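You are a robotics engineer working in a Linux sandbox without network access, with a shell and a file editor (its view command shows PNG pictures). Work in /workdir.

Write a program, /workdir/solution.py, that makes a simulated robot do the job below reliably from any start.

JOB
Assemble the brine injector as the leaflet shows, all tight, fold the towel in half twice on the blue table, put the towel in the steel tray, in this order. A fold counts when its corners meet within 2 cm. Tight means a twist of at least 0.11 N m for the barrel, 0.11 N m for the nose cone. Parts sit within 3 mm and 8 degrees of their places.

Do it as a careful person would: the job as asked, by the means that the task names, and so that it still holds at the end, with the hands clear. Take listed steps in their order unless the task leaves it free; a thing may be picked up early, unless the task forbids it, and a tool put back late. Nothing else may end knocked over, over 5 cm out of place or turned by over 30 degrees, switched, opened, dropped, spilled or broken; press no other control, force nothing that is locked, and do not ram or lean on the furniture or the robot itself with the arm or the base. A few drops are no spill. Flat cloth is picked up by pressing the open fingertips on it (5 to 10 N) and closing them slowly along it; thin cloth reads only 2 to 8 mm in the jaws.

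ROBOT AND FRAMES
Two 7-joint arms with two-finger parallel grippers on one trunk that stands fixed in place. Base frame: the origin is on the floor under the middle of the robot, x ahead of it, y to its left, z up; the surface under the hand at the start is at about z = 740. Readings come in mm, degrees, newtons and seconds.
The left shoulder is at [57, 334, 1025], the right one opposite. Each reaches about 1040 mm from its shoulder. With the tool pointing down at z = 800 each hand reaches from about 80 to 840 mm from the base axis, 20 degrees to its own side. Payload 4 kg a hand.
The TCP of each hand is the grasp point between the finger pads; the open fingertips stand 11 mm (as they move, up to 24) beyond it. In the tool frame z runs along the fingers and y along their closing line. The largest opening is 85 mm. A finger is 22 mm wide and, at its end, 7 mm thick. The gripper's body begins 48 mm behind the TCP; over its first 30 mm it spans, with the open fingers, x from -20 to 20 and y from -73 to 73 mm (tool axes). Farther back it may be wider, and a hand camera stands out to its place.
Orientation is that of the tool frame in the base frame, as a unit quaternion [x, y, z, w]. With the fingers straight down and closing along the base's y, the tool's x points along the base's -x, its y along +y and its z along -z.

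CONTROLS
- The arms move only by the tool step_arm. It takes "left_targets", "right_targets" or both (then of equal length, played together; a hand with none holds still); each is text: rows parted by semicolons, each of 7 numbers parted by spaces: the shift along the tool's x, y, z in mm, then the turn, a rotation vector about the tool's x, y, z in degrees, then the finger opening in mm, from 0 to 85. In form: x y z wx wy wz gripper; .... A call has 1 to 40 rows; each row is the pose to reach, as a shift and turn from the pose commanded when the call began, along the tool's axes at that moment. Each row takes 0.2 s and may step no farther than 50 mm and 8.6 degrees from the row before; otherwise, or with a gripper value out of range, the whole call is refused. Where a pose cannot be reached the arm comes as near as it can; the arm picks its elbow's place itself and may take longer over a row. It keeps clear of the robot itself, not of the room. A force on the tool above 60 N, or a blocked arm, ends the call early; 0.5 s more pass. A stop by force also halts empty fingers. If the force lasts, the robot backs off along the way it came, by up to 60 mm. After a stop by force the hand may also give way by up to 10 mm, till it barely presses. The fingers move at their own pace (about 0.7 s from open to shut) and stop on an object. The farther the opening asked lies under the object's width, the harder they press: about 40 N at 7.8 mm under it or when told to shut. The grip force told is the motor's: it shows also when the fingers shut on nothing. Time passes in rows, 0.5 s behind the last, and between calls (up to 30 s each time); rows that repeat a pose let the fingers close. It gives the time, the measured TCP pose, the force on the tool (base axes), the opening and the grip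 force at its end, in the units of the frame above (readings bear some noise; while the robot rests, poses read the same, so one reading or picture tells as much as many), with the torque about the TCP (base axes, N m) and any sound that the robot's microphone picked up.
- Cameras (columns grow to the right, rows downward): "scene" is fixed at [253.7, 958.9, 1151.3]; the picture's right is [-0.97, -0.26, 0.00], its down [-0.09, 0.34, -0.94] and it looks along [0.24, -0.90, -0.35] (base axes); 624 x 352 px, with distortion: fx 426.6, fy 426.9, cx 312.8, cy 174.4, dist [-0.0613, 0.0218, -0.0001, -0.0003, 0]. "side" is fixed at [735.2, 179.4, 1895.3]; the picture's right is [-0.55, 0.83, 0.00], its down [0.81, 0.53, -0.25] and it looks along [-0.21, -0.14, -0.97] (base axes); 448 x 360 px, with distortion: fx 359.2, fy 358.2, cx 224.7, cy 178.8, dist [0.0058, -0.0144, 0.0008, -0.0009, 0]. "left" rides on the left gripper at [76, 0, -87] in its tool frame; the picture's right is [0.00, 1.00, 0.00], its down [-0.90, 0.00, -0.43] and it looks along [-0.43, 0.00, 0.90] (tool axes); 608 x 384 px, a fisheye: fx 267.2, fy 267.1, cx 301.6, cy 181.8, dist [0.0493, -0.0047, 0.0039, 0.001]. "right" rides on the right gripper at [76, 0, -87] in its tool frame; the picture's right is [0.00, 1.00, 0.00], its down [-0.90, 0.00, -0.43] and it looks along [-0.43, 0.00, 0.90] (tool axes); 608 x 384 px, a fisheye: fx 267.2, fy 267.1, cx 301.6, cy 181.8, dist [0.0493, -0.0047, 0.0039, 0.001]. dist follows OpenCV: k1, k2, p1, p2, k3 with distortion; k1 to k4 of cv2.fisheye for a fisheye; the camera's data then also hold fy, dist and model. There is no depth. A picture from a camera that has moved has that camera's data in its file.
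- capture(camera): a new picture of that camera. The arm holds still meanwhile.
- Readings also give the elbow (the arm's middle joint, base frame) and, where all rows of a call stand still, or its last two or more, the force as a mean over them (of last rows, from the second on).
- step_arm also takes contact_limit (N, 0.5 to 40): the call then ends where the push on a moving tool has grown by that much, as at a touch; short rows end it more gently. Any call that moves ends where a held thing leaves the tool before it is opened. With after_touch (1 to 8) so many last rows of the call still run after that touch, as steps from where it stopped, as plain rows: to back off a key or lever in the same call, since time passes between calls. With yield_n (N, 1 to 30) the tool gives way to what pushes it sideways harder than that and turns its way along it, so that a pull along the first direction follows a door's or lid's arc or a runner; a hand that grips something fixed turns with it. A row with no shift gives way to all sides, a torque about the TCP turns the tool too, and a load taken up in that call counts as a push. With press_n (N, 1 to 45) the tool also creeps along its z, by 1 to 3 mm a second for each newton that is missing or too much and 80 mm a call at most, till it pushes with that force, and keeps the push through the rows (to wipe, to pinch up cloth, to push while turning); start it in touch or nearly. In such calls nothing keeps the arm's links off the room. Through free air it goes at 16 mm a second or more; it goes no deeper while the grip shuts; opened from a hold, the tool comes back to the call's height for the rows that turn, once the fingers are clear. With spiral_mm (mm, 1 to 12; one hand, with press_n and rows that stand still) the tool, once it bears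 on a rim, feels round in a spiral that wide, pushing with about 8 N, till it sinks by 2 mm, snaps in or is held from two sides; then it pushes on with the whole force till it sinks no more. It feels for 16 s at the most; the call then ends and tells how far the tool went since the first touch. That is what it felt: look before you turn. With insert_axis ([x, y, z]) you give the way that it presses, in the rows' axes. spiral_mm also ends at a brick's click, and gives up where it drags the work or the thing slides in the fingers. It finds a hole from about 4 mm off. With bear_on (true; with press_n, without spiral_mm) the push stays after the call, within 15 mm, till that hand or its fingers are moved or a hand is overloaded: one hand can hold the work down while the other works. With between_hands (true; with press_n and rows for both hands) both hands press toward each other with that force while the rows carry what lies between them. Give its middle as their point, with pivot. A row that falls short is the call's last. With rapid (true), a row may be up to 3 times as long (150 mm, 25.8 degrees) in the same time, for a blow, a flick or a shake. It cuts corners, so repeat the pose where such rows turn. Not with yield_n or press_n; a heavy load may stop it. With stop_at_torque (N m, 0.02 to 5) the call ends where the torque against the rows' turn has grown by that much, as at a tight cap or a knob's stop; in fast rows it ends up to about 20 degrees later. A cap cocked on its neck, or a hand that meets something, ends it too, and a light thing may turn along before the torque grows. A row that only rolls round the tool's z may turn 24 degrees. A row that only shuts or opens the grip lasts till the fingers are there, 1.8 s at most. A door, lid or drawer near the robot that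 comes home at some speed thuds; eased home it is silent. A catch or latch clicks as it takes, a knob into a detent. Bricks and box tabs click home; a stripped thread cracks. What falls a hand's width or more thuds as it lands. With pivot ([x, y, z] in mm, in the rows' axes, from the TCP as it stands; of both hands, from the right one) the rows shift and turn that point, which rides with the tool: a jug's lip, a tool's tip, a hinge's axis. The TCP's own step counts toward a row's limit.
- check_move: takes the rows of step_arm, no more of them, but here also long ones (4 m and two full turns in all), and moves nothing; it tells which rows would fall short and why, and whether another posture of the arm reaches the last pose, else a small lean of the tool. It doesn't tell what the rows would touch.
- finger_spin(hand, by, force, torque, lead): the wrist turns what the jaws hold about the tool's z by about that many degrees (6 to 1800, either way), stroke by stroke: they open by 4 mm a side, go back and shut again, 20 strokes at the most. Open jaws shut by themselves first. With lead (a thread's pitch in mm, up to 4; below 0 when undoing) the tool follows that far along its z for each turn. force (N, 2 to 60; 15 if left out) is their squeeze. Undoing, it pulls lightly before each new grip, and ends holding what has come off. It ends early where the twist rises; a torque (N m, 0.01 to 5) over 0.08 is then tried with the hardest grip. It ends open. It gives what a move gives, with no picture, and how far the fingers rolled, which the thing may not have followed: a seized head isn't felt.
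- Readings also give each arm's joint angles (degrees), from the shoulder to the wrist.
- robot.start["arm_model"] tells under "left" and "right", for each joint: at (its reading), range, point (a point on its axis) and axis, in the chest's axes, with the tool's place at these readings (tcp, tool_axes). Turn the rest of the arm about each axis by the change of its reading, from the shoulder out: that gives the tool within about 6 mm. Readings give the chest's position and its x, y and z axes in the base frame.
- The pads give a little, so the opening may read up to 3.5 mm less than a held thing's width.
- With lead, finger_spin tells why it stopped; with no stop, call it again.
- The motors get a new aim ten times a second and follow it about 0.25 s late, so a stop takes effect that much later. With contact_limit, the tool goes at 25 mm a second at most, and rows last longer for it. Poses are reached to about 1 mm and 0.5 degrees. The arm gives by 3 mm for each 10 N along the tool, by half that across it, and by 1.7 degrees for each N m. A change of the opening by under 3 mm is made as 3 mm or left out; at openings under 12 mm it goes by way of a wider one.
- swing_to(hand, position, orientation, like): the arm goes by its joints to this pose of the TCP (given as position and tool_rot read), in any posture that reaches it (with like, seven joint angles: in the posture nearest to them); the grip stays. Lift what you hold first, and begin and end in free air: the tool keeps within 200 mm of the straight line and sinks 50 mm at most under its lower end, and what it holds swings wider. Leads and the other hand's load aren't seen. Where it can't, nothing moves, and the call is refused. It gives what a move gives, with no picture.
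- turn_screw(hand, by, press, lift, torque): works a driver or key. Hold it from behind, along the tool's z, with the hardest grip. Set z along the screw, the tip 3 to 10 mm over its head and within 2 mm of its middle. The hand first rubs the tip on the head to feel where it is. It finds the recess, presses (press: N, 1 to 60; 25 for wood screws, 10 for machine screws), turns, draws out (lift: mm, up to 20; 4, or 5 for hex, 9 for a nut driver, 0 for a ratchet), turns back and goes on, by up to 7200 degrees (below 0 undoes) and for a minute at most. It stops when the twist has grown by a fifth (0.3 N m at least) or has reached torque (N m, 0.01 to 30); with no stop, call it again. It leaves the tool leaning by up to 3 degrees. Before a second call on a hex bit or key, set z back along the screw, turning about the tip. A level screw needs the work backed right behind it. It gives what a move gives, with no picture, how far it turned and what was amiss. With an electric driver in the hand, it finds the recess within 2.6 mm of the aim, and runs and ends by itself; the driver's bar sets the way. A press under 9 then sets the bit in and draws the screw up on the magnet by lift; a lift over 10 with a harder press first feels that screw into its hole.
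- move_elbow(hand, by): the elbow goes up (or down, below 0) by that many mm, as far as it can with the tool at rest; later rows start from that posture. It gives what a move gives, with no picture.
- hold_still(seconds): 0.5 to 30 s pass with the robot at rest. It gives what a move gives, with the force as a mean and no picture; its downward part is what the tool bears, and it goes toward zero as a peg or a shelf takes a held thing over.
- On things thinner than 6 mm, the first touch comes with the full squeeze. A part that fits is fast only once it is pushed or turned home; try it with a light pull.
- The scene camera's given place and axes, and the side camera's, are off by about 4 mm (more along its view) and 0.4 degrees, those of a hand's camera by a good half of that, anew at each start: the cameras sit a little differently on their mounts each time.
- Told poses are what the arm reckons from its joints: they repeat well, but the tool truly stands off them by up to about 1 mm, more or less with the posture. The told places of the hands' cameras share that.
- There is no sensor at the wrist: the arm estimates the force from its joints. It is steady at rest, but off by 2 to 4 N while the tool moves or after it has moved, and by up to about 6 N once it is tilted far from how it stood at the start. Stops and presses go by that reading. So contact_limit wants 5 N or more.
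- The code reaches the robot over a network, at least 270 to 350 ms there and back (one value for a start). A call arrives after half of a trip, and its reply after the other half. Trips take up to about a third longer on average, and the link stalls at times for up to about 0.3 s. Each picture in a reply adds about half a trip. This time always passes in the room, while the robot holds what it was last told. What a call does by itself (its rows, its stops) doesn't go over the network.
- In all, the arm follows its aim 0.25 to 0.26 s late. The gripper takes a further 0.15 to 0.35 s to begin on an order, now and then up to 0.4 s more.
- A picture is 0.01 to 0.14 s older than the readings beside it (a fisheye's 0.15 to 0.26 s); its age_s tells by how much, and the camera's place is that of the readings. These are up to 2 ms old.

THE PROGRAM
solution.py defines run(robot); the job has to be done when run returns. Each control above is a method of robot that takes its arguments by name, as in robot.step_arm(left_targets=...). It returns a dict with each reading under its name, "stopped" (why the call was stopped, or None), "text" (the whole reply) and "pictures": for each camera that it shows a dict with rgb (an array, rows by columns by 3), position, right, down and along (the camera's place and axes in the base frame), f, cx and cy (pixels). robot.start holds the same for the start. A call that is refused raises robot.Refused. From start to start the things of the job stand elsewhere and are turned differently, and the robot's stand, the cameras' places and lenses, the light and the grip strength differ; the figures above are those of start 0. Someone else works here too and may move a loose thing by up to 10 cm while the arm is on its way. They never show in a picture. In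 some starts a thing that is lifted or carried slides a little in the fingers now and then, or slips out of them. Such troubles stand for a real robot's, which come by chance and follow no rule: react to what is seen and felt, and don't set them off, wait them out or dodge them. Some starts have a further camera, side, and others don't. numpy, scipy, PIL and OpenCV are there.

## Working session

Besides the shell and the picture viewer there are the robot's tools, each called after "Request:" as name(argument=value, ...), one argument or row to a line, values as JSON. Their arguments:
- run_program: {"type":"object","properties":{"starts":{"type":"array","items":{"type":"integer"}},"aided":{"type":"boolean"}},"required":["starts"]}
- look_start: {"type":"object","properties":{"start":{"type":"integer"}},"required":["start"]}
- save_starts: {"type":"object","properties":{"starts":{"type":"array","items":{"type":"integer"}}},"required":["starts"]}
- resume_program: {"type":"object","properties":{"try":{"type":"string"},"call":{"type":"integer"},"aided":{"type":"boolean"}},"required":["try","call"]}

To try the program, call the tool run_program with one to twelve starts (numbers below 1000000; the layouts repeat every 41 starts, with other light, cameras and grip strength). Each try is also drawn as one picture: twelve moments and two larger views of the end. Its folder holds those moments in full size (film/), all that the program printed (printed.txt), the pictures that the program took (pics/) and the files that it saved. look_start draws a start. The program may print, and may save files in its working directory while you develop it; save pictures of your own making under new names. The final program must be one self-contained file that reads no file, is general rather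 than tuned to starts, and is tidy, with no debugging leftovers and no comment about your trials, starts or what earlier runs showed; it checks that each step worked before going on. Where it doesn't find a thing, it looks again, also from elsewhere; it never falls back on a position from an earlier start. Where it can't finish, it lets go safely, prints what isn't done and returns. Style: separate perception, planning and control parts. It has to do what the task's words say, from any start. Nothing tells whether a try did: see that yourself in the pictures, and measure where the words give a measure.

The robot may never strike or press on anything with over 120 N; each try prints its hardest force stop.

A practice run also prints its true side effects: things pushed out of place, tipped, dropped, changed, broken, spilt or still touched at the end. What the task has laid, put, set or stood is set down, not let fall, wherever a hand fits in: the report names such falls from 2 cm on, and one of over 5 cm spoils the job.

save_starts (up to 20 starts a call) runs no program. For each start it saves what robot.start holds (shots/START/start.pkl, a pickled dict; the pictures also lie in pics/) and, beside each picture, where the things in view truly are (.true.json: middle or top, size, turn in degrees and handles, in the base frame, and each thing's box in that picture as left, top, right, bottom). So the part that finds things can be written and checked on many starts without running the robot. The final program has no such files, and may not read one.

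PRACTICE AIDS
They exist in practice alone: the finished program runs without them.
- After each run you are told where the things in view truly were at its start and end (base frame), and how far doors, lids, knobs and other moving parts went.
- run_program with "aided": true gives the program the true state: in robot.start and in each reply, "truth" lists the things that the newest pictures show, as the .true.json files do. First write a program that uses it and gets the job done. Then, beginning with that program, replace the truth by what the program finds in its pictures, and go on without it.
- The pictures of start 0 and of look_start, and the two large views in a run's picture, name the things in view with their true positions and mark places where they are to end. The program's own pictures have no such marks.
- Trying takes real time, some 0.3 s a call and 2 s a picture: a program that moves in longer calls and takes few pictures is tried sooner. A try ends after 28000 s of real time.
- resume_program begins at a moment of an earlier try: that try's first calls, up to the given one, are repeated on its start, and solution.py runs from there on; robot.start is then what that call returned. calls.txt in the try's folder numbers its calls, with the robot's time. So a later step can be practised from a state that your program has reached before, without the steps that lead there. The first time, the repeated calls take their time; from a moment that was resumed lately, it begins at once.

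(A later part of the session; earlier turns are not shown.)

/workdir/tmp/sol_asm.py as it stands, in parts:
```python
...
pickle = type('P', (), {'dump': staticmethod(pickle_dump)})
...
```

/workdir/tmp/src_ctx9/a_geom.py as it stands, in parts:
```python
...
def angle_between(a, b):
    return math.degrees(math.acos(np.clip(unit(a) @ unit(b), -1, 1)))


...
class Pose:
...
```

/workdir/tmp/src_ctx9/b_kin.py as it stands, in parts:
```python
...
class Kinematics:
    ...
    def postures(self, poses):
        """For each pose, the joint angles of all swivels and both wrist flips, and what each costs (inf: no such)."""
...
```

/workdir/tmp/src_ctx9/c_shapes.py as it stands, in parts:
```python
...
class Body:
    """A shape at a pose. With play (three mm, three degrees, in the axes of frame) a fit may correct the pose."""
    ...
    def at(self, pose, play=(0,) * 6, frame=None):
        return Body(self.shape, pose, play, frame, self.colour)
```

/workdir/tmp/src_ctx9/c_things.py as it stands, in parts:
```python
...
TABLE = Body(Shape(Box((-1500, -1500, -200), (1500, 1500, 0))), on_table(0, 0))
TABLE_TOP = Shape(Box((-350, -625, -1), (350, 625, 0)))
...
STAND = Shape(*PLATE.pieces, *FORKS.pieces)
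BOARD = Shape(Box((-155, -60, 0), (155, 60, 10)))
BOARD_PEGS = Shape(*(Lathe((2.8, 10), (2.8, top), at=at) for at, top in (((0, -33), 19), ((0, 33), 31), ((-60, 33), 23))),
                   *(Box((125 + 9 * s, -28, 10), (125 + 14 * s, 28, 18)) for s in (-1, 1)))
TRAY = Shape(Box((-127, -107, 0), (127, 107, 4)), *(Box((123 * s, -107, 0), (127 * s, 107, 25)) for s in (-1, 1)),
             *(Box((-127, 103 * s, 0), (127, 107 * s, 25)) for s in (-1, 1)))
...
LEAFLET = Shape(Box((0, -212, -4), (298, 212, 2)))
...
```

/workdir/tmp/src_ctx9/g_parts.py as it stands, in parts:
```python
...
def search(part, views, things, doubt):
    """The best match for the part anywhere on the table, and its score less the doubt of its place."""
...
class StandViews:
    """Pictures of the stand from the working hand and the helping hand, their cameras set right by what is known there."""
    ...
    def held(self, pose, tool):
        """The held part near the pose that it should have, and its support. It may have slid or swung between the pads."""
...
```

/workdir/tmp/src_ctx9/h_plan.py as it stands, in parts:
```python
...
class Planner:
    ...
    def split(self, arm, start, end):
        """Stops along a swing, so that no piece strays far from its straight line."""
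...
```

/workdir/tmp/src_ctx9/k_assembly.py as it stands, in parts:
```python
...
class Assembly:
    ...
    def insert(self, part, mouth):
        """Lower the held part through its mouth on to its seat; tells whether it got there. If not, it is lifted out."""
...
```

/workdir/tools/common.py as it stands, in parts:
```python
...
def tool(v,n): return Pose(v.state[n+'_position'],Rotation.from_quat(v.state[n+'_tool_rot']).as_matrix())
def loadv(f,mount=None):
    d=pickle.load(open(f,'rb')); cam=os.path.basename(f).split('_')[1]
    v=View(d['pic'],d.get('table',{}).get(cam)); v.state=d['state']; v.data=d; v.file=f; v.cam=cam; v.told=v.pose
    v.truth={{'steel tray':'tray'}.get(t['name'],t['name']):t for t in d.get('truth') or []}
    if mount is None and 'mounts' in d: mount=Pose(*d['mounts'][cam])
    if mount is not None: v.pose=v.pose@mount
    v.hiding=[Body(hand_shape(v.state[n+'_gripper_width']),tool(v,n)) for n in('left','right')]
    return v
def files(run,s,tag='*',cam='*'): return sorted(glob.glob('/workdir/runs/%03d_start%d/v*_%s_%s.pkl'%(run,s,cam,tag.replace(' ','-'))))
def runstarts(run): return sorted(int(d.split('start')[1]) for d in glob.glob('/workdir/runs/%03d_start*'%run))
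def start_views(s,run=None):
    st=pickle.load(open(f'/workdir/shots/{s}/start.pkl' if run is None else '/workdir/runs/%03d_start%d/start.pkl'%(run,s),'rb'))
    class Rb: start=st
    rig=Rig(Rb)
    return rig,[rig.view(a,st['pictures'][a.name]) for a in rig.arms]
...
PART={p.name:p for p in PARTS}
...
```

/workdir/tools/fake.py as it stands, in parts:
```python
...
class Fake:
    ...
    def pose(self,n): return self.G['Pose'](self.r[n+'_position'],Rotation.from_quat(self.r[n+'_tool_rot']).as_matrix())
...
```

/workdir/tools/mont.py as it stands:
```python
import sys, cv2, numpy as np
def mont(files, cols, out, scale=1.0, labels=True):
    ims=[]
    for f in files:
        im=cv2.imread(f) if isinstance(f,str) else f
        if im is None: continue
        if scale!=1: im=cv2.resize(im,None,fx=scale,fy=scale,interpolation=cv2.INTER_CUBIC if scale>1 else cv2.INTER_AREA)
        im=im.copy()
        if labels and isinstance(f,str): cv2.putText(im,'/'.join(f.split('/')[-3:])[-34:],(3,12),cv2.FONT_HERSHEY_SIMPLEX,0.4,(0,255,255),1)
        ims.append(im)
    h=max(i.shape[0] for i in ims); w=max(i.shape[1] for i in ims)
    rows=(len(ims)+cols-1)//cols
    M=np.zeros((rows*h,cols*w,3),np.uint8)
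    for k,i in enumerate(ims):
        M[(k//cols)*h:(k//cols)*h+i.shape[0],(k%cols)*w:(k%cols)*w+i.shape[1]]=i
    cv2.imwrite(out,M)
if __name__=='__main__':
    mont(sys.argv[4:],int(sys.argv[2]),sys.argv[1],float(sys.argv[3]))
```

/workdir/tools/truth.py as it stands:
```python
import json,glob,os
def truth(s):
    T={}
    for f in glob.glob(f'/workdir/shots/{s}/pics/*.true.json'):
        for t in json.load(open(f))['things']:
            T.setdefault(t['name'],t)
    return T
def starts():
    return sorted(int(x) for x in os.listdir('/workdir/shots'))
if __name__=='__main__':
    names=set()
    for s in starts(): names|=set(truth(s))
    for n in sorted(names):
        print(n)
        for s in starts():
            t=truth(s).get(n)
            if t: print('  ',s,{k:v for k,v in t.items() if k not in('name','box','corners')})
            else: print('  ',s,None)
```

View /workdir/tmp/a.png

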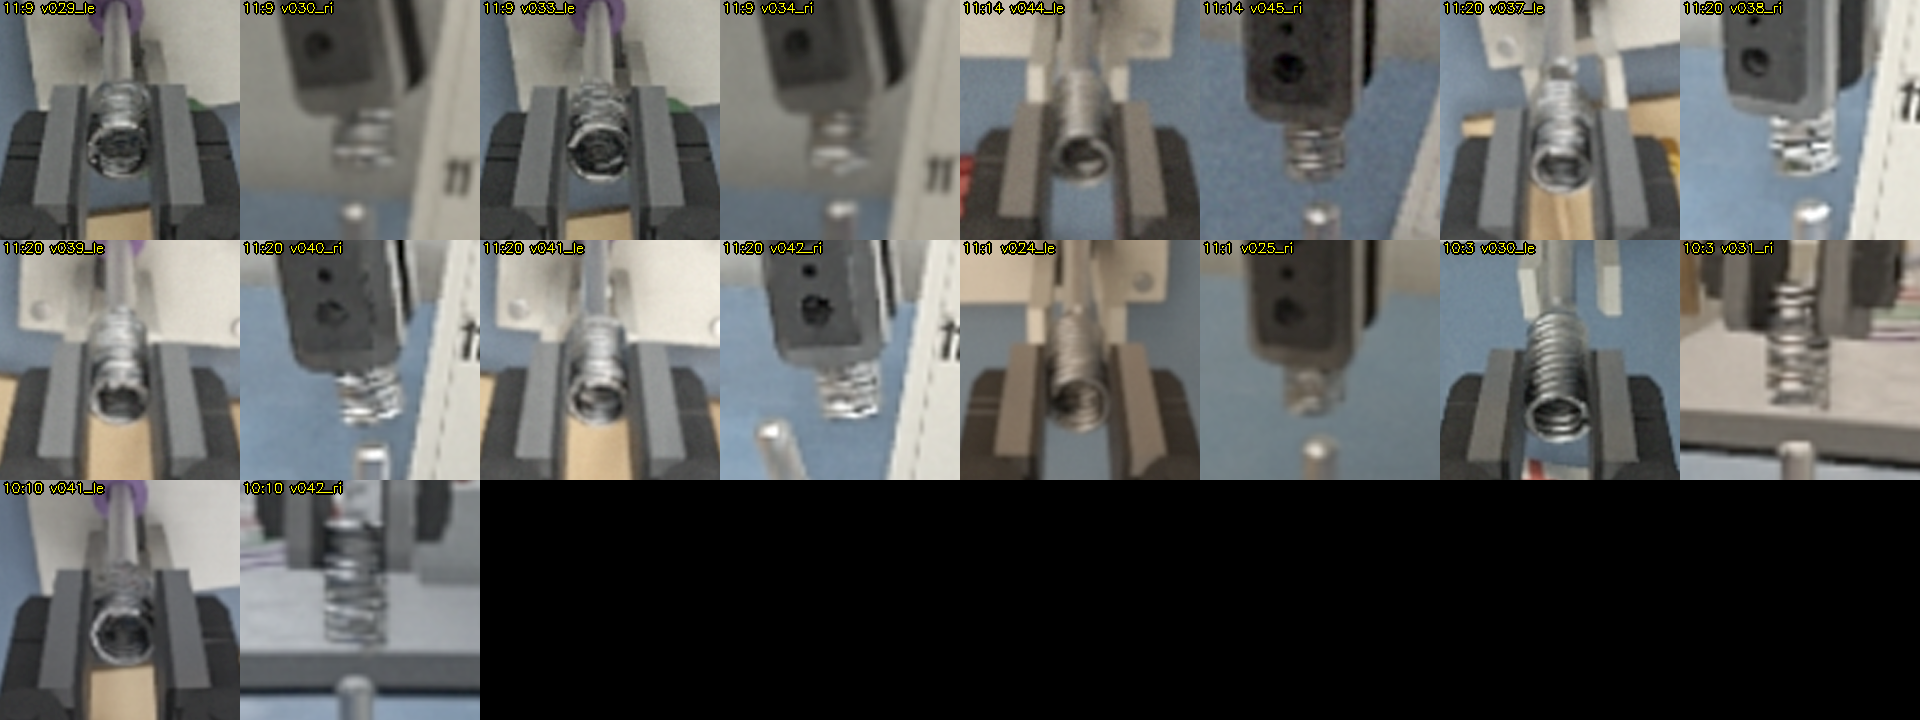

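```bash
cd /workdir; cat > tmp/al2.py <<'E'
import sys; sys.path.insert(0,'tools')
from common import *
SH={'table':TABLE.shape,'table top':TABLE_TOP,'stand':STAND,'board':BOARD,'tray':TRAY,'leaflet':LEAFLET,'pegs':BOARD_PEGS}
def things_of(v):
    th={k:(PART[k].at(Pose(*p)) if k in PART else Body(SH[k],Pose(*p),colour={'stand':'white'}.get(k))) for k,p in v.data['things'].items() if k in SH or k in PART}
    return th
def samples(name,runs=(10,11,13,14,15,16)):
    for r in runs:
        for s in runstarts(r):
            fs=files(r,s,name+' align')
            for a,b in zip(fs,fs[1:]):
                if '_left_' in a and '_right_' in b:
                    V=[loadv(a),loadv(b)]
                    if V[0].data['loads']['left'] is not None: yield '%d:%d %s'%(r,s,os.path.basename(a)[1:4]),V
if __name__=='__main__':
  for name in sys.argv[1:]:
    part=PART[name]
    for tag,V in samples(name):
        T=tool(V[0],'left'); pose=T@Pose(*V[0].data['loads']['left']); th=things_of(V[0]); t=V[1].truth.get(name) or V[0].truth.get(name)
        if not t: continue
        sv=StandViews(V,th,part,pose); b,sup=sv.held(pose,T); c=np.array(t['centre']); tilt=min(t['tilt'],180-t['tilt'])
        print(name[:6],tag,'hold tilt %3.0f'%angle_between(T.R[:,2],-Z),'true-prior',((c-pose@part.shape.middle)@T.R).round(1),'t%d'%tilt,'| est-true',((b.middle-c)@T.R).round(1),'t%.0f'%angle_between(b.axis,Z),'sup %.2f'%sup)
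E
python tmp/al2.py "return spring" barrel
```

```text
return 10:1 035 hold tilt   0 true-prior [ 0. -0. -0.] t0 | est-true [-0.2  0.2  1. ] t0 sup 0.64
return 10:1 037 hold tilt   0 true-prior [-0.2  0.2 -2.6] t3 | est-true [-0.3  0.3  2.5] t0 sup 0.63
return 10:3 030 hold tilt  12 true-prior [ 0.9 -0.4  0. ] t1 | est-true [-1.1  0.4 -0.5] t0 sup 0.54
return 10:9 042 hold tilt  12 true-prior [1.4 0.8 0.1] t0 | est-true [-2.4 -0.7  1. ] t0 sup 0.41
return 10:9 048 hold tilt  12 true-prior [-2.3 -0.3  5.8] t37 | est-true [ 2.3 -0.3 -5.9] t0 sup 0.39
return 10:9 050 hold tilt  12 true-prior [-1.9 -1.1  5.2] t38 | est-true [ 2.5  1.3 -5.6] t0 sup 0.35
return 10:9 052 hold tilt  12 true-prior [-2.4 -0.8  6.3] t38 | est-true [ 2.1  0.7 -7. ] t0 sup 0.44
return 10:9 054 hold tilt  12 true-prior [-2.  -1.   7.2] t38 | est-true [  9.6   0.6 -13.7] t0 sup 0.41
return 10:9 061 hold tilt  12 true-prior [-0.3 -1.6  4.3] t14 | est-true [-0.3  0.6 -4.6] t0 sup 0.51
return 10:10 041 hold tilt  12 true-prior [ 0.5 -0.2 -0.2] t1 | est-true [-0.8  0.7  0.4] t0 sup 0.44
return 10:14 036 hold tilt  12 true-prior [-1.  -0.4 -1.9] t1 | est-true [ 1.9  0.5 -3.9] t1 sup 0.46
return 10:14 038 hold tilt  11 true-prior [ 0.9 -0.4  4. ] t0 | est-true [-2.1  0.9  1.4] t11 sup 0.44
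return 10:14 040 hold tilt   1 true-prior [ 0.6  0.2 -0.5] t11 | est-true [-0.5 -1.2  1.6] t0 sup 0.47
return 10:14 042 hold tilt   1 true-prior [ 0.6  0.4 -1.7] t11 | est-true [-0.4 -0.6  1.5] t0 sup 0.39
return 11:1 024 hold tilt   0 true-prior [ 1.1 -0.9  0.3] t1 | est-true [ 0.   0.6 -1. ] t0 sup 0.61
return 11:9 029 hold tilt  12 true-prior [2.2 1.4 0.6] t1 | est-true [-2.  -1.3 -6.1] t1 sup 0.23
return 11:9 033 hold tilt  12 true-prior [0.5 0.7 1.6] t2 | est-true [ 0.2 -0.9 -7. ] t3 sup 0.30
return 11:9 035 hold tilt   9 true-prior [-1.1 -0.6  6.8] t5 | est-true [-0.3  0.7  0.3] t0 sup 0.36
return 11:9 037 hold tilt   9 true-prior [ 0.9  0.4 -0.6] t4 | est-true [-10.5  -0.3   3.9] t22 sup 0.27
return 11:9 039 hold tilt  31 true-prior [11.1  0.2 -3.8] t17 | est-true [-11.3   0.5   4. ] t0 sup 0.19
return 11:9 044 hold tilt  12 true-prior [-0.4 -1.   1.2] t0 | est-true [-0.   0.7 -1.8] t0 sup 0.53
return 11:14 044 hold tilt   0 true-prior [ 0.6 -0.7  1.9] t1 | est-true [ 1.7  0.6 -1. ] t1 sup 0.52
return 11:20 037 hold tilt   0 true-prior [1.1 0.5 0.8] t3 | est-true [-0.7 -0.  -3.5] t7 sup 0.62
return 11:20 039 hold tilt   7 true-prior [ 0.6 -0.3  3.1] t10 | est-true [-1.6  0.2 -2.1] t0 sup 0.54
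return 11:20 041 hold tilt   7 true-prior [0.5 0.3 2.3] t7 | est-true [-0.2 -0.5 -3.3] t0 sup 0.54
return 11:20 043 hold tilt   7 true-prior [ 0.8 -0.3  3.1] t7 | est-true [-3.7 -0.  -9. ] t30 sup 0.45
barrel 10:1 058 hold tilt  45 true-prior [1.5 0.8 1.1] t1 | est-true [-0.1 -0.5 -0.7] t1 sup 0.54
barrel 10:10 061 hold tilt  55 true-prior [-0.4 -0.2  0.1] t0 | est-true [ 0.1  0.6 -0.5] t0 sup 0.48
barrel 10:14 064 hold tilt  24 true-prior [-0.9 -0.1  2.8] t2 | est-true [ 0.7  0.5 -0.6] t1 sup 0.67
barrel 11:1 043 hold tilt  45 true-prior [ 0.5 -0.2  0.6] t3 | est-true [ 0.5  0.1 -1.1] t3 sup 0.49
barrel 11:1 045 hold tilt  48 true-prior [-0.5 -0.1  1.3] t1 | est-true [ 0.   0.3 -0.9] t1 sup 0.57
barrel 11:9 068 hold tilt  24 true-prior [1.8 0.1 1.6] t1 | est-true [-0.7 -0.2  0.2] t1 sup 0.51
barrel 11:9 070 hold tilt  90 true-prior [-2.6 -0.  -0.6] t1 | est-true [-0.1 -0.7 -0.3] t1 sup 0.38
barrel 11:14 063 hold tilt  12 true-prior [-2.2 -0.8  4. ] t2 | est-true [ 0.9  0.7 -2. ] t2 sup 0.63
barrel 11:14 065 hold tilt  90 true-prior [-1.9  2.9  3.4] t0 | est-true [-1.9 -3.5  0.5] t1 sup 0.22
barrel 11:14 070 hold tilt  24 true-prior [-0.4  1.6  3.1] t1 | est-true [-1.8 -0.1  0.3] t1 sup 0.61
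barrel 11:14 072 hold tilt  24 true-prior [ 1.2 -0.3  0.2] t0 | est-true [-1.3  0.2 -0. ] t0 sup 0.59
```

```bash
cd /workdir; grep -n -B7 -A3 "leant on" runs/011_start14/log.txt | cut -c1-420 | head -24; grep -l "leant on" runs/*/log.txt; cat src/b_kin.py | sed -n 1,85p; python - <<'E'
import sys; sys.path.insert(0,'tools')
from common import *
for f in files(11,14)[37:43]:
    d=pickle.load(open(f,'rb'))['state']; print(f[-34:],d['right_position'],d['right_joint angles'],d['right_elbow'],d['left_elbow'])
print([(k,v.get('centre',v.get('top')),v.get('size')) for k,v in truth(14).items() if k not in PART])
E
```

```text
214-SEEN return spring [511.9 454.  754. ] [-0.  0.  1.] scores 0.51 0.50 truth [510.0, 453.0, 754.0] t0 y-161 z[740.0, 768.0]
215-  #166 step_arm t=403.6 l [511.8 454.3 790.2] F[0.7 0.6 0.8] w26.8 {'contact_limit': 8} rows 8 q4  
216-  #167 step_arm t=405.5 l [511.9 454.2 781.6] F[-0.1  0.5  0.2] w26.8 {'contact_limit': 6.0} rows 6 q0  
217-  #168 step_arm t=406.9 l [511.8 454.1 782.8] F[0.4 0.  0. ] w13.2  rows 1 q0  
218-  #169 step_arm t=408.9 l [512.4 454.6 822.8] F[ 0.   0.2 -0.6] w13.2  rows 6 q4  
219-TAKEN width 13.2
220-  #170 check left hand would fall short: row 25, 26, 27, 28, 29, 30, 31, 32, 33, 34, 35 (row 25: joint 6, 7 at its end (1 is at the shoulder); short by 3.0 mm and 72.0 degrees; another posture of the arm reaches the last pose)
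221:  #172 step_arm t=414.6 r [590.9  14.7 870.6] F[-6.1 -2.9 -1.4] w85.2  rows 35 q43 the right upper arm leant on something, up to 63 N hardest press of base, trunk or arm so far: 59 N stops so far: 1 stopped in row 1 (right hand): the arm was blocked (upper arm on something outside); the commanded pose is now the measured one 
222-  #174 step_arm t=419.4 l [516.3 465.1 822.2] F[1.  1.1 1.2] w13.2  rows 5 q2 hardest press of base, trunk or arm so far: 59 N stops so far: 1 
223-  #175 step_arm t=421.6 l [516.6 465.4 789.2] F[ 0.2 -0.1  1.1] w13.2 {'contact_limit': 8} rows 7 q3 hardest press of base, trunk or arm so far: 59 N stops so far: 1 
224-  #176 step_arm t=424.2 l [516.9 465.7 782.6] F[0.1 1.4 1.3] w13.2 {'contact_limit': 6.0} rows 9 q0 hardest press of base, trunk or arm so far: 59 N stops so far: 1 stopped in row 9 (left hand): the force on the tool changed by as much as was asked; the commanded pose now lies on the row's line, as far along as the tool got 
runs/011_start14/log.txt

def turns(axes, angles):
    """Rotation matrices for arrays of unit axes and angles."""
    return Rotation.from_rotvec(axes * np.asarray(angles, float)[..., None], degrees=True).as_matrix()


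def signed_angles(a, b, axis):
    return np.degrees(np.arctan2((np.cross(a, b) * axis).sum(-1), (a * b).sum(-1)))


def units(v):
    return v / np.maximum(np.linalg.norm(v, axis=-1, keepdims=True), 1e-9)


class Kinematics:
    """One arm: shoulder, elbow and wrist, with the elbow free to swivel."""

    SWIVELS = np.arange(-100.0, 101.0, 5.0)

    def __init__(self, start, name):
        model = start["arm_model"][name]
        chest = Pose(start["chest position"], Rotation.from_matrix(np.array(start["chest axes"]).T).as_matrix())
        self.at = np.array(model["at"], float)
        self.limits = np.array(model["range"], float)
        self.points = chest @ model["point"]
        self.axes = units(np.array(model["axis"], float) @ chest.R.T)
        self.tool = chest @ Pose(model["tcp"], Rotation.from_matrix(np.array(model["tool_axes"]).T).as_matrix())
        shoulder, elbow, wrist = self.points[[1, 3, 5]]
        self.shoulder = vec(*self.points[0, :2], shoulder[2])
        self.outward = np.sign(shoulder[1])
        self.upper, self.fore, self.hand = norm(elbow - shoulder), norm(wrist - elbow), norm(self.tool.p - wrist)
        links = [Z, unit(elbow - shoulder), unit(wrist - elbow), self.tool.R[:, 2]]
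        self.senses = np.ones(7)
        self.senses[::2] = [np.sign(self.axes[2 * i] @ links[i]) for i in range(4)]
        bends = np.sign(self.at[1::2])
        self.senses[1::2] = bends * [np.sign(self.axes[2 * i + 1] @ np.cross(links[i], links[i + 1])) for i in range(3)]
        self.zero = np.zeros(7)
        self.zero = self.at - self._angles(*(v[None] for v in links[1:3]), self.tool.R[None], bends)[0]

    def _angles(self, upper, fore, R, bends):
        """Joint angles from the directions of the links and the way (1 or -1) that shoulder, elbow and wrist bend."""
        links = [Z, upper, fore, R[..., 2] + 0 * fore]
        hinges = [bend * units(np.cross(*pair)) for bend, pair in zip(bends, itertools.pairwise(links))]
        hand = links[3]
        angles = [signed_angles(Y, hinges[0], Z), signed_angles(Z, upper, hinges[0]),
                  signed_angles(hinges[0], hinges[1], upper), signed_angles(upper, fore, hinges[1]),
                  signed_angles(hinges[1], hinges[2], fore), signed_angles(fore, hand, hinges[2]),
                  signed_angles(hinges[2], R[..., 1], hand)]
        return wrap(np.stack(angles, -1) * self.senses + self.zero)

    def forward(self, joints):
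        """Tool positions, tool orientations and the (shoulder, elbow, wrist) points for rows of joint angles."""
        joints = np.atleast_2d(joints)
        R, p = np.tile(np.eye(3), (len(joints), 1, 1)), np.zeros((len(joints), 3))
        skeleton = []
        for i in range(7):
            if i % 2:
                skeleton.append(R @ self.points[i] + p)
            step = turns(self.axes[i], joints[:, i] - self.at[i])
            p = p + np.einsum("nij,nj->ni", R, self.points[i] - step @ self.points[i])
            R = R @ step
        return R @ self.tool.p + p, R @ self.tool.R, np.stack(skeleton, 1)

    def postures(self, poses):
        """For each pose, the joint angles of all swivels and both wrist flips, and what each costs (inf: no such)."""
        R = np.array([pose.R for pose in poses])[:, None]
        reach = np.array([pose.p for pose in poses]) - self.hand * R[:, 0, :, 2] - self.shoulder
        span = np.linalg.norm(reach, axis=-1, keepdims=True)
        along = reach / span
        aside = units(np.cross(Z, along))
        above = np.cross(along, aside)
        lead = (self.upper ** 2 - self.fore ** 2 + span ** 2) / (2 * span)
        radius = np.sqrt(np.maximum(self.upper ** 2 - lead ** 2, 1.0))
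        swivel = np.radians(self.SWIVELS)[None, :, None]
        elbow = (lead * along)[:, None] + radius[:, None] * (
            np.cos(swivel) * above[:, None] + np.sin(swivel) * self.outward * aside[:, None])
        upper, fore = units(elbow), units(reach[:, None] - elbow)
        joints = np.concatenate([self._angles(upper, fore, R, (1, 1, flip)) for flip in (1, -1)], 1)
        room = np.minimum(joints - self.limits[:, 0], self.limits[:, 1] - joints)
        cost = (np.maximum(1 - (room - 3) / vec(25, 20, 25, 25, 35, 14, 25), 0) ** 2).sum(-1) * 3
        cost += ((np.tile(self.SWIVELS, 2) - 15) / 45) ** 2
        cost += 3 * np.maximum(1 - np.abs(joints[..., 5]) / 30, 0) ** 2 + 2.5 * (joints[..., 5] < 0)
        cost += 2 * np.maximum(1 - joints[..., 1] / 15, 0) ** 2
        cost[(room.min(-1) < 3) | (span > self.upper + self.fore - 4)] = np.inf
        return joints, cost
t14/v038_left_dose-collar-done.pkl [581.9, 24.0, 860.5] [-30.1, 105.4, -84.2, 84.7, 13.5, 33.5, 94.8] [407.0, -543.9, 918.9] [398.1, 315.0, 1275.1]
14/v039_right_dose-collar-done.pkl [581.9, 24.0, 860.5] [-30.1, 105.4, -84.2, 84.7, 13.5, 33.5, 94.8] [407.0, -543.9, 918.9] [398.1, 315.0, 1275.1]
4/v040_left_return-spring-look.pkl [582.0, 24.0, 860.5] [-30.1, 105.4, -84.2, 84.7, 13.5, 33.5, 94.8] [407.0, -543.9, 918.9] [329.0, 645.0, 1096.8]
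4/v041_left_return-spring-look.pkl [581.8, 24.1, 860.4] [-30.1, 105.4, -84.2, 84.7, 13.5, 33.5, 94.8] [407.0, -543.9, 918.9] [265.9, 601.1, 1271.9]
4/v042_left_return-spring-take.pkl [591.1, 14.7, 870.8] [-27.7, 120.8, -110.7, 85.0, 57.1, 46.3, 64.7] [375.9, -512.1, 814.1] [338.9, 636.8, 1094.8]
4/v043_left_return-spring-take.pkl [590.8, 14.7, 870.5] [-27.7, 120.8, -110.7, 85.0, 57.0, 46.3, 64.7] [375.9, -512.1, 814.1] [266.8, 595.9, 1277.1]
[('towel', [529.0, -79.0, 757.0], None), ('blue table', [630.0, -75.0, 740.0], [1230.0, 680.0]), ('tray', [549.0, -408.0, 744.0], [209.0, 249.0]), ('drying board', [479.0, 323.0, 755.0], [120.0, 310.0, 30.0]), ('leaflet', [779.0, -40.0, 873.0], [420.0, 193.0, 265.0])]
```

```bash
cd /workdir; sed -n 1,286p src/h_plan.py | sed '/^def hand_balls/,/^$/d'
```

```text
# ---------------------------------------------------------------------------
# Planning: room for the arms
# ---------------------------------------------------------------------------

@functools.lru_cache(maxsize=64)

def placed(balls, p, R):
    """The balls at each of several poses."""
    centres = balls[:, :3] @ R.transpose(0, 2, 1) + p[:, None]
    return np.concatenate([centres, np.broadcast_to(balls[:, 3:], centres.shape[:2] + (1,))], -1)


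def placed_at(balls, poses):
    return placed(balls, np.array([pose.p for pose in poses]), np.array([pose.R for pose in poses]))


def link_balls(skeleton):
    """Upper arm and forearm as balls, for rows of (shoulder, elbow, wrist)."""
    shares = np.linspace(0.2, 1, 6)[:, None]
    centres = np.concatenate([skeleton[:, [i]] + shares * (skeleton[:, [i + 1]] - skeleton[:, [i]]) for i in (0, 1)], 1)
    return np.concatenate([centres, np.full(centres.shape[:2] + (1,), 58.0)], -1)


def gaps(balls, bodies, limit=50.0):
    """Each ball's distance from the nearest of the bodies, up to a limit."""
    x, y, z, radii = np.ascontiguousarray(balls.reshape(-1, 4).T)
    result, reach = np.full(len(radii), float(limit)), radii + limit
    for body in bodies:
        corners = body.pose @ body.shape.vertices
        near = np.flatnonzero(z - reach < corners[:, 2].max())
        for values, low, high in zip((x, y), corners.min(0), corners.max(0)):
            near = near[np.abs(values[near] - (low + high) / 2) < (high - low) / 2 + reach[near]]
        if len(near):
            distances = body.distance(np.stack([x[near], y[near], z[near]], -1)) - radii[near]
            result[near] = np.minimum(result[near], distances)
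    return result.reshape(balls.shape[:-1])


class Arm:
    """One arm as last read. Its load is a body in the tool frame; its mount corrects the camera's told pose.

    Rows count from its aim: the pose that it was sent to, in part corrected by where it got."""

    def __init__(self, start, name):
        self.name, self.kinematics = name, Kinematics(start, name)
        self.opening, self.load, self.mount = 85.0, None, Pose(np.zeros(3))
        self.bound_for = []
        self.read(start)
        self.aim = self.pose

    def read(self, reply):
        self.pose = Pose(reply[self.name + "_position"], Rotation.from_quat(reply[self.name + "_tool_rot"]).as_matrix())
        self.joints = np.array(reply[self.name + "_joint angles"], float)
        self.force = np.array(reply[self.name + "_ft_force"], float)
        self.width = float(reply[self.name + "_gripper_width"])

    @contextlib.contextmanager
    def imagined(self, pose, joints, bound_for=()):
        """Let the arm count as standing elsewhere for a while."""
        real, self.pose, self.joints, self.bound_for = (self.pose, self.joints, self.bound_for), pose, joints, bound_for
        try:
            yield
        finally:
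            self.pose, self.joints, self.bound_for = real

    def balls(self):
        """The hand and its load in the tool frame."""
        hand = hand_balls(self.width)
        if self.load is None:
            return hand
        points = self.load.pose @ self.load.shape.samples(14)
        return np.concatenate([hand, np.pad(points, ((0, 0), (0, 1)))])

    def bulk(self, poses, joints, opening):
        """The whole arm, coarsely, at each of these poses."""
        side = opening / 2
        hand = np.concatenate([hand_balls(opening)[-8:], lattice([0], (-1, 1), [0], [0]) * (side + 8) + (0, 0, 2, 22),
                               lattice([0], (-1, 1), [-72], [30]) * (1, 36 + side / 4, 1, 1),
                               lattice([0], (-1, 1), [-30], [28]) * (1, 16 + 0.8 * side, 1, 1)])
        return np.concatenate([placed_at(hand, poses), link_balls(self.kinematics.forward(joints)[2])], 1)

    def claimed(self):
        """The room that the arm takes up where it is and where it is bound for."""
        return self.bulk(*zip((self.pose, self.joints), *self.bound_for), self.width).reshape(-1, 4)

    def sweep(self, start, end, step):
        """Tool positions, tool orientations and skeletons on the way through the joints between two (pose, joints)."""
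        shares = spaced(0, 1, step / max(np.abs(end[1] - start[1]).max(), 16))[:, None]
        p, R, skeleton = self.kinematics.forward(start[1] + shares * (end[1] - start[1]))
        errors = [rotvec(R[i].T @ stop[0].R) for i, stop in ((0, start), (-1, end))]
        return (p + (1 - shares) * (start[0].p - p[0]) + shares * (end[0].p - p[-1]),
                R @ from_rotvec((1 - shares) * errors[0] + shares * errors[1]), skeleton)


def apart(balls, others):
    """For each row of both, the least distance between two sets of balls."""
    distances = np.linalg.norm(balls[:, :, None, :3] - others[:, None, :, :3], axis=-1)
    return (distances - balls[:, :, None, 3] - others[:, None, :, 3]).min((1, 2))


class Planner:
    """Finds postures and ways for the arms among the things that are known."""

    MARGIN = 28.0

    def __init__(self, arms, things):
        self.arms, self.things = arms, things

    def obstacles(self, *ignoring):
        return [body for name, body in self.things.items() if name not in ("table top", *ignoring)]

    def room(self, arm, balls, *ignoring):
        """For each placing of the balls, their least distance from the things and from the other arm."""
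        coarse = balls[:, (balls[0, :, 3] > 15) | (np.arange(balls.shape[1]) % 9 == 0)]
        return np.min([gaps(balls, self.obstacles(*ignoring)).min(-1),
                       *(apart(coarse, other.claimed()[None]) for other in self.arms if other is not arm)], axis=0)

    def hand_room(self, arm, balls):
        """The same for the hand, which also has to keep off the columns that bear the arms."""
        x, y, _ = arm.kinematics.shoulder
        column = lattice([x], (y, -y), (820, 920, 1020, 1120), [80])
        return np.minimum(self.room(arm, balls), apart(balls[:, ::9], column[None]))

    def postures(self, arm, poses):
        """For each pose the best posture whose links stay clear, and its cost."""
        joints, cost = arm.kinematics.postures(poses)
        cost = cost + np.abs(joints - arm.joints).max(-1) / 200
        rows, order = np.arange(len(poses)), np.argsort(cost, axis=1)
        best, least = joints[rows, order[:, 0]], np.full(len(poses), np.inf)
        for rank in (0, 3, 6, 10, 15):
            pending = rows[np.isinf(least) & np.isfinite(cost[rows, order[:, rank]])]
            if len(pending):
                tried = joints[pending, order[pending, rank]]
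                clear = self.room(arm, link_balls(arm.kinematics.forward(tried)[2])) > 15
                best[pending[clear]] = tried[clear]
                least[pending[clear]] = cost[pending[clear], order[pending[clear], rank]]
        return best, least

    def posture(self, arm, poses):
        """Joint angles for each of these neighbouring poses, all in one posture with the links clear, and its cost."""
        joints, cost = arm.kinematics.postures(poses)
        cost = np.where(np.abs(np.diff(joints, axis=0)).max((0, 2)) < 60, cost.max(0), np.inf)
        for best in np.argsort(cost)[[0, 3, 6, 10, 15]]:
            if np.isfinite(cost[best]) and gaps(link_balls(arm.kinematics.forward(joints[:, best])[2]), self.obstacles()).min() > 15:
                return joints[:, best], float(cost[best])
        return None, np.inf

    def swing_is_clear(self, arm, start, end):
        """Whether the way through the joints between two (pose, joints) keeps the margin, bar at its ends."""
        p, R, skeleton = arm.sweep(start, end, 4)
        balls = placed(arm.balls(), p, R)
        room = np.minimum(self.hand_room(arm, balls), self.room(arm, link_balls(skeleton)))
        needed = np.full(len(room), self.MARGIN)
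        for i in (0, -1):
            moved = np.linalg.norm(balls[..., :3] - balls[i, :, :3], axis=-1).max(1)
            needed = np.minimum(needed, room[i] - 2 + 0.15 * np.maximum(moved - 25, 0))
        return bool((room >= needed).all())

    def free_stops(self, arm, start, poses):
        """Those of the poses that lie in free air and that the arm can swing to in much the same posture."""
        options, cost = arm.kinematics.postures(poses)
        change = np.abs(options - start[1]).max(-1)
        rows, best = np.arange(len(poses)), (cost + change / 8).argmin(1)
        usable = np.isfinite(cost[rows, best]) & (change[rows, best] < 75) & (self.hand_room(arm, placed_at(arm.balls(), poses)) > 15)
        stops = [(poses[i], options[i, best[i]]) for i in rows[usable]]
        return [stop for stop in stops if self.swing_is_clear(arm, start, stop)]

    def ways_out(self, arm, start):
        """Ways from a (pose, joints) up into free air, as lists of such stops."""
        pose, shoulder = start[0], arm.kinematics.shoulder
        inward = unit((shoulder - pose.p) * [1, 1, 0])
        ways = (Z, Z + 0.6 * inward, Z - pose.R[:, 2] / 2, Z + 1.5 * inward, *(Z + turn(Z, a) @ inward for a in (-55, 55)))
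        stops = self.free_stops(arm, start, [pose.shifted(lift * way) for lift in (50, 110, 180, 260) for way in ways])
        found = [[start]] + [[start, stop] for stop in stops]
        hubs = [Pose(vec(x, share * shoulder[1], z), pose.R) for x, z in ((380, 1170), (480, 1100)) for share in (0.3, 1.2)]
        highest = max(found, key=lambda way: way[-1][0].p[2])
        return found + [highest + [hub] for hub in self.free_stops(arm, highest[-1], hubs)]

    def route(self, arm, goal, posture, detour=0):
        """Stops (pose, joints) that lead to the goal, or None. With a detour they pass that many times 100 mm higher."""
        start, end = (arm.pose, arm.joints), (goal, posture)
        if not detour and self.swing_is_clear(arm, start, end):
            return self.split(arm, start, end)

        def length(pair):
            lowest = min(way[-1][0].p[2] for way in pair) - min(arm.pose.p[2], goal.p[2])
            return (sum(40 + norm(b[0].p - a[0].p) for a, b in itertools.pairwise(pair[0] + pair[1][::-1]))
                    + 10 * max(100 * detour - lowest, 0) * (detour > 0))

        pairs = sorted(itertools.product(self.ways_out(arm, start), self.ways_out(arm, end)), key=length)
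        for up, over in pairs[:40] + pairs[40::5] + pairs[-12:]:
            if self.swing_is_clear(arm, up[-1], over[-1]):
                return [stop for leg in itertools.pairwise(up + over[::-1]) for stop in self.split(arm, *leg)]
        return None

    def split(self, arm, start, end):
        """Stops along a swing, so that no piece strays far from its straight line."""
        joints = np.linspace(start[1], end[1], 9)
        p, R, _ = arm.kinematics.forward(joints)
        stray = np.linalg.norm(p - np.linspace(p[0], p[-1], 9), axis=1).max()
        if stray < 150 and p[:, 2].min() > min(p[0, 2], p[-1, 2]) - 35:
            return [end]
        middle = (Pose(p[4], R[4]), joints[4])
        return self.split(arm, start, middle) + self.split(arm, middle, end)

    def rows_for(self, arm, stops):
        """The way through these stops as (pose, joints) a row apart, or None where elbow or wrist have to be led."""
        rows = []
        for start, end in itertools.pairwise([(arm.pose, arm.joints), *stops]):
            p, R, skeleton = arm.sweep(start, end, 2)
            flips = start[1][1] < 0 or start[1][5] * end[1][5] < 200
            if flips or gaps(link_balls(skeleton[::3])[:, :-2], self.obstacles(), 60).min() < 60:
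                return None
            poses = [Pose(*pair) for pair in zip(p, R)]
            progress = np.cumsum([0] + [max(a.gap(b) / vec(47, 8.2)) + 1e-6 for a, b in itertools.pairwise(poses)])
            for place in np.interp(spaced(0, progress[-1], 1)[1:], progress, np.arange(len(poses))):
                i = min(int(place), len(poses) - 2)
                rows.append((poses[i].towards(poses[i + 1], place - i), start[1] + place / (len(poses) - 1) * (end[1] - start[1])))
        return rows

    def rows_for_both(self, goals):
        """Rows that take both arms to their (pose, joints) at the same time, or None."""
        tracks = {}
        for arm, goal in goals.items():
            stops = Planner([arm], self.things).route(arm, *goal)
            tracks[arm] = stops and self.rows_for(arm, stops)
        if not all(tracks.values()):
            return None
        for delays in ((0, 0), (0, 5), (5, 0), (0, 12), (12, 0)):
            rows = {arm: [(arm.pose, arm.joints)] * (1 + delay) + track for delay, (arm, track) in zip(delays, tracks.items())}
            rows = {arm: track + track[-1:] * (max(map(len, rows.values())) - len(track)) for arm, track in rows.items()}
            room = apart(*(arm.bulk(*zip(*track), arm.width) for arm, track in rows.items()))
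            if room.min() > min(self.MARGIN, room[0] - 3, room[-1] - 3):
                return {arm: track[1:] for arm, track in rows.items()}
        return None

    def choices(self, arm, poses, costs=0.0, margin=15.0):
        """The cheapest few of these poses that the arm can take and that differ from each other, as (pose, joints)."""
        joints, cost = self.postures(arm, poses)
        room = self.hand_room(arm, placed_at(arm.balls(), poses))
        cost = np.where(room > margin, cost + costs + np.maximum(1 - room / 40, 0), np.inf)
        chosen = []
        while len(chosen) < 4 and np.isfinite(cost.min()):
            chosen.append((poses[cost.argmin()], joints[cost.argmin()]))
            cost[[max(chosen[-1][0].gap(pose)) < 40 for pose in poses]] = np.inf
        return chosen


def viewpoint(target, distance, R, above=8.0):
    """The tool pose, turned as R, whose camera has the target so many degrees above the middle of its picture."""
    return Pose(target - distance * (R @ CAMERA.R @ turn(X, above) @ Z) - R @ CAMERA.p, R)


def unseen(points, pose, bodies):
    """The share of the points that these bodies hide from the camera of a hand at this pose."""
    return hidden(points, pose @ CAMERA.p, bodies).mean()


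def through(poses, counts):
    """Poses on the straight lines between these, so many on each."""
    return [a.towards(b, (i + 1) / count) for (a, b), count in zip(itertools.pairwise(poses), counts) for i in range(count)]


def paces(paths, step, turn_by):
    """How many steps each leg takes where several paths are run in the same time."""
    needs = [[max(a.gap(b) / vec(step, turn_by)) for a, b in itertools.pairwise(path)] for path in paths]
    return np.maximum(np.ceil(np.max(needs, axis=0)), 1).astype(int)
```

```bash
cd /workdir; sed -n 203,213p runs/011_start14/log.txt | cut -c1-300; python - <<'E'
import sys; sys.path.insert(0,'tools')
from common import *
for r in (10,11):
  for s in runstarts(r):
    E=np.array([[*d['right_elbow'],*d['left_elbow']] for d in (pickle.load(open(f,'rb'))['state'] for f in files(r,s))])
    print(r,s,'min elbow z',E[:,[2,5]].min(0),'n<900',(E[:,2]<900).sum(),len(E))
E
```

```text
  #156 step_arm t=388.5 l [580.  162.6 816.4] F[0.4 0.4 0.4] w34.0  rows 4 q0  
  #157 step_arm t=390.5 l [580.5 152.3 861. ] F[ 1.   0.5 -0.3] w34.0  rows 6 q5  
  #158 v038_left_dose-collar-done.pkl
  #159 v039_right_dose-collar-done.pkl
SEATED dose collar [580.7 170.3  26.7] rise -1.3 sup 0.44 truth [579.0, 169.0, 775.0] t0 y-164 z[768.0, 782.0]
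===== return spring seat t=390
STEP cpu 0.8 left return spring seat (0, 0) hold [ 0.   0.  42.1] costs [0.5 0.  3. ] open 26.5 26.5 pick z [-0. -0. -1.] place z [ 0. -0. -1.]
  #161 step_arm t=396.8 l [539.1 504.4 800.2] F[0.3 0.6 0.2] w34.0  rows 13 q89  
  #162 v040_left_return-spring-look.pkl
  #164 step_arm t=400.3 l [511.7 455.8 827.4] F[-0.3  0.8 -0.1] w26.8  rows 9 q51  
  #165 v041_left_return-spring-look.pkl
10 0 min elbow z [1173.9 1094.9] n<900 0 49
10 1 min elbow z [ 919.9 1141.9] n<900 0 73
10 2 min elbow z [1225.1 1222.1] n<900 0 18
10 3 min elbow z [ 935.2 1147.2] n<900 0 110
10 5 min elbow z [1316. 1155.] n<900 0 19
10 7 min elbow z [1177.1 1161.9] n<900 0 17
10 9 min elbow z [ 913.  1017.9] n<900 0 78
10 10 min elbow z [ 936.9 1133. ] n<900 0 70
10 12 min elbow z [1130.9 1256.9] n<900 0 17
10 14 min elbow z [ 917.  1042.2] n<900 0 65
10 16 min elbow z [1234.1 1218.8] n<900 0 20
10 19 min elbow z [1301. 1275.] n<900 0 21
11 1 min elbow z [ 949.  1153.9] n<900 0 84
11 2 min elbow z [1268.9 1263. ] n<900 0 24
11 4 min elbow z [1345.1 1133.9] n<900 0 25
11 5 min elbow z [1283.9 1210. ] n<900 0 23
11 7 min elbow z [1167.8 1283. ] n<900 0 18
11 8 min elbow z [1235.  1268.1] n<900 0 25
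11 9 min elbow z [1074.1 1009.9] n<900 0 81
11 12 min elbow z [1258.  1222.1] n<900 0 20
11 14 min elbow z [ 814.1 1017.8] n<900 2 79
11 16 min elbow z [1286.  1281.1] n<900 0 21
11 19 min elbow z [1220.  1216.1] n<900 0 19
11 20 min elbow z [1015.8  986.2] n<900 0 76
```

```bash
cd /workdir; cat > tmp/el.py <<'E'
import sys,re; sys.path.insert(0,'tools')
from common import *
for a in sys.argv[1:]:
    r,s=map(int,a.split(':')); d='runs/%03d_start%d/'%(r,s); pend=[]; print('==',a)
    rig,_=start_views(s,r); K=rig.right.kinematics
    for l in open(d+'log.txt'):
        if re.search(r' r \[',l) and ('step_arm' in l or 'swing_to' in l): pend.append(('sw' if 'swing' in l else 'rows'+re.search(r'rows (\d+)',l)[1])+'/'+re.search(r' q(\d+)',l)[1])
        m=re.search(r'#\d+ (v\d+_\S+pkl)',l)
        if m and pend:
            st=pickle.load(open(d+m[1],'rb'))['state']; P=Pose(st['right_position'],Rotation.from_quat(st['right_tool_rot']).as_matrix())
            q,c=K.postures([P]); now=np.array(st['right_joint angles']); i=np.abs(q[0]-now).max(1).argmin(); b=c[0].argmin()
            print(' '.join(pend),'| elbow z %.0f'%st['right_elbow'][2],now.astype(int),'z',P.R[:,2].round(1),'sw %d c%.1f best sw %d c%.1f'%(np.tile(K.SWIVELS,2)[i],c[0,i],np.tile(K.SWIVELS,2)[b],c[0,b])); pend=[]
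print(K.limits.tolist())
E
python tmp/el.py 11:14 10:9 11:1; grep -h "check" runs/00[5-7]*/log.txt | head -3 | cut -c1-400
```

```text
== 11:14
sw/187 | elbow z 1415 [  3  22 -17  79  21  64 -45] z [ 0.3 -0.1 -0.9] sw 10 c0.0 best sw 15 c0.0
rows19/130 | elbow z 1008 [-28  93 -76  87  15  29  85] z [ 0.   1.  -0.3] sw 80 c2.1 best sw 20 c0.0
rows18/78 | elbow z 919 [-30 105 -84  84  13  33  94] z [-0.   1.  -0.1] sw 95 c3.2 best sw 30 c0.3
rows35/43 | elbow z 814 [ -27  120 -110   85   57   46   64] z [ 0.   1.  -0.1] sw 100 c3.7 best sw 30 c0.3
sw/29 sw/90 sw/93 sw/29 | elbow z 1239 [  48   60  -40  115  123   94 -151] z [ 0.9  0.2 -0.3] sw 35 c0.2 best sw 35 c0.2
rows22/104 | elbow z 1415 [ -30   22  -55   85   18   81 -160] z [ 0. -0. -1.] sw 25 c1.0 best sw 10 c0.0
rows26/156 | elbow z 1073 [ -16   84  -47  125 -138   59 -130] z [ 0.5  0.9 -0.1] sw 55 c1.2 best sw 30 c0.5
rows22/114 | elbow z 1074 [ -16   84  -47  125 -138   59 -131] z [ 0.5  0.9 -0.1] sw 55 c1.2 best sw 30 c0.5
sw/284 sw/16 | elbow z 1143 [-12  74 -30  85 -71  60 151] z [-0.   1.  -0.1] sw 30 c0.3 best sw 30 c0.3
rows2/0 | elbow z 1143 [-12  74 -30  85 -71  60 151] z [-0.   1.  -0.1] sw 30 c0.3 best sw 30 c0.3
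rows20/51 | elbow z 1143 [-12  74 -31  85 -71  60 151] z [-0.   1.  -0.1] sw 30 c0.3 best sw 30 c0.3
rows16/58 | elbow z 1158 [-13  72 -31  86 -71  59 150] z [-0.   1.  -0.1] sw 30 c0.2 best sw 25 c0.2
== 10:9
sw/178 | elbow z 1323 [  6  45 -15  39  22  79 -36] z [ 0.3 -0.1 -0.9] sw 15 c0.0 best sw 15 c0.0
rows16/129 | elbow z 1306 [  29   48  -20  109  151   42 -151] z [ 0.8  0.4 -0.5] sw 15 c0.5 best sw 25 c0.3
rows2/5 | elbow z 1307 [  29   48  -20  108  151   41 -150] z [ 0.7  0.4 -0.5] sw 15 c0.5 best sw 25 c0.3
rows2/8 | elbow z 1334 [  28   43  -21  114  149   42 -150] z [ 0.7  0.4 -0.5] sw 15 c0.3 best sw 25 c0.2
rows30/212 | elbow z 971 [-24  98 -85  78  38  22  62] z [ 0.2  0.9 -0.3] sw 90 c2.9 best sw 15 c0.0
rows13/38 | elbow z 913 [ -12  106 -100   42   21   60   93] z [ 0.   1.  -0.1] sw 100 c3.6 best sw 15 c0.0
sw/89 sw/5 | elbow z 1062 [ -2  85 -21  42 -68  75 123] z [-0.   1.  -0.1] sw 20 c0.0 best sw 15 c0.0
rows2/0 | elbow z 1062 [ -2  85 -21  41 -68  75 123] z [-0.   1.  -0.1] sw 25 c0.0 best sw 15 c0.0
rows2/5 | elbow z 1062 [ -2  85 -21  41 -68  75 123] z [-0.   1.  -0.1] sw 25 c0.0 best sw 15 c0.0
rows2/6 | elbow z 1073 [ -6  83 -21  43 -66  77 123] z [-0.   1.  -0.1] sw 20 c0.0 best sw 15 c0.0
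rows2/5 | elbow z 1073 [ -6  83 -21  43 -66  78 123] z [-0.   1.  -0.1] sw 20 c0.0 best sw 15 c0.0
rows29/211 | elbow z 1061 [ -2  85 -22  42 -67  75 123] z [-0.   1.  -0.1] sw 25 c0.0 best sw 15 c0.0
rows27/210 | elbow z 1428 [ 36  16  39  87 -10  79 -86] z [-0.  0. -1.] sw -15 c0.4 best sw 15 c0.0
== 11:1
sw/187 | elbow z 1416 [  1  21 -20  80  22  64 -46] z [ 0.3 -0.1 -0.9] sw 10 c0.0 best sw 15 c0.0
rows20/140 | elbow z 1000 [-16  94 -78  56  11  62  94] z [-0.2  0.9 -0.3] sw 80 c2.1 best sw 15 c0.0
rows4/11 | elbow z 1083 [-14  82 -73  60  14  59  84] z [-0.2  0.8 -0.5] sw 75 c1.8 best sw 15 c0.0
rows10/39 | elbow z 1149 [-48  73 -78 100   8  41  81] z [-0.   0.9 -0.4] sw 70 c1.5 best sw 15 c0.0
rows8/46 | elbow z 949 [-16 101 -82  53   4  66 101] z [-0.3  1.  -0.1] sw 90 c2.8 best sw 15 c0.0
rows39/266 | elbow z 1295 [  72   50   -4  116  114   68 -165] z [ 0.9  0.2 -0.3] sw 5 c1.4 best sw 35 c0.2
rows20/113 | elbow z 1444 [  26    5  -13   97    1   76 -114] z [ 0.  0. -1.] sw 0 c0.9 best sw 20 c0.0
sw/69 sw/67 | elbow z 1155 [  -2   72  -27  126 -135   76 -150] z [ 0.5  0.9 -0.1] sw 30 c0.6 best sw 30 c0.6
sw/73 sw/74 | elbow z 1436 [ -24   13  -71   98   12   77 -140] z [-0.  0. -1.] sw 15 c0.1 best sw 20 c0.0
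sw/75 sw/73 | elbow z 1146 [  -4   73  -30  126 -136   74 -147] z [ 0.5  0.9 -0.1] sw 30 c0.6 best sw 30 c0.6
sw/283 sw/15 | elbow z 1103 [  0  79 -15  54 -66  85 132] z [-0.3  1.  -0.1] sw 15 c0.0 best sw 15 c0.0
rows19/79 | elbow z 1120 [  0  77 -14  56 -67  86 131] z [-0.3  1.  -0.1] sw 15 c0.0 best sw 15 c0.0
rows20/97 | elbow z 1199 [ -6  65 -19  88 -80  69 151] z [-0.   1.  -0.1] sw 20 c0.1 best sw 25 c0.1
rows3/29 | elbow z 1173 [ -1  69 -15  59 -68  86 126] z [-0.3  1.  -0.1] sw 15 c0.0 best sw 15 c0.0
rows2/0 | elbow z 1172 [ -1  69 -15  59 -68  86 126] z [-0.3  1.  -0.1] sw 15 c0.0 best sw 15 c0.0
rows35/239 | elbow z 1366 [ 108   35   54  109   65   20 -113] z [ 0.8  0.2 -0.5] sw -30 c1.3 best sw 15 c0.0
[[-175.0, 175.0], [-126.0, 126.0], [-175.0, 175.0], [2.0, 145.0], [-175.0, 175.0], [-117.0, 117.0], [-175.0, 175.0]]
  #4 check right hand would fall short: row 26, 27, 28, 29 (row 26: joint 6, 7 at its end (1 is at the shoulder); short by 5.0 mm and 139.0 degrees; another posture of the arm reaches the last pose)
  #4 check right hand would fall short: row 26, 27, 28, 29 (row 26: joint 6, 7 at its end (1 is at the shoulder); short by 4.0 mm and 129.0 degrees; another posture of the arm reaches the last pose)
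  #4 check right hand would fall short: row 26, 27, 28, 29 (row 26: joint 6, 7 at its end (1 is at the shoulder); short by 6.0 mm and 153.0 degrees; another posture of the arm reaches the last pose)
```

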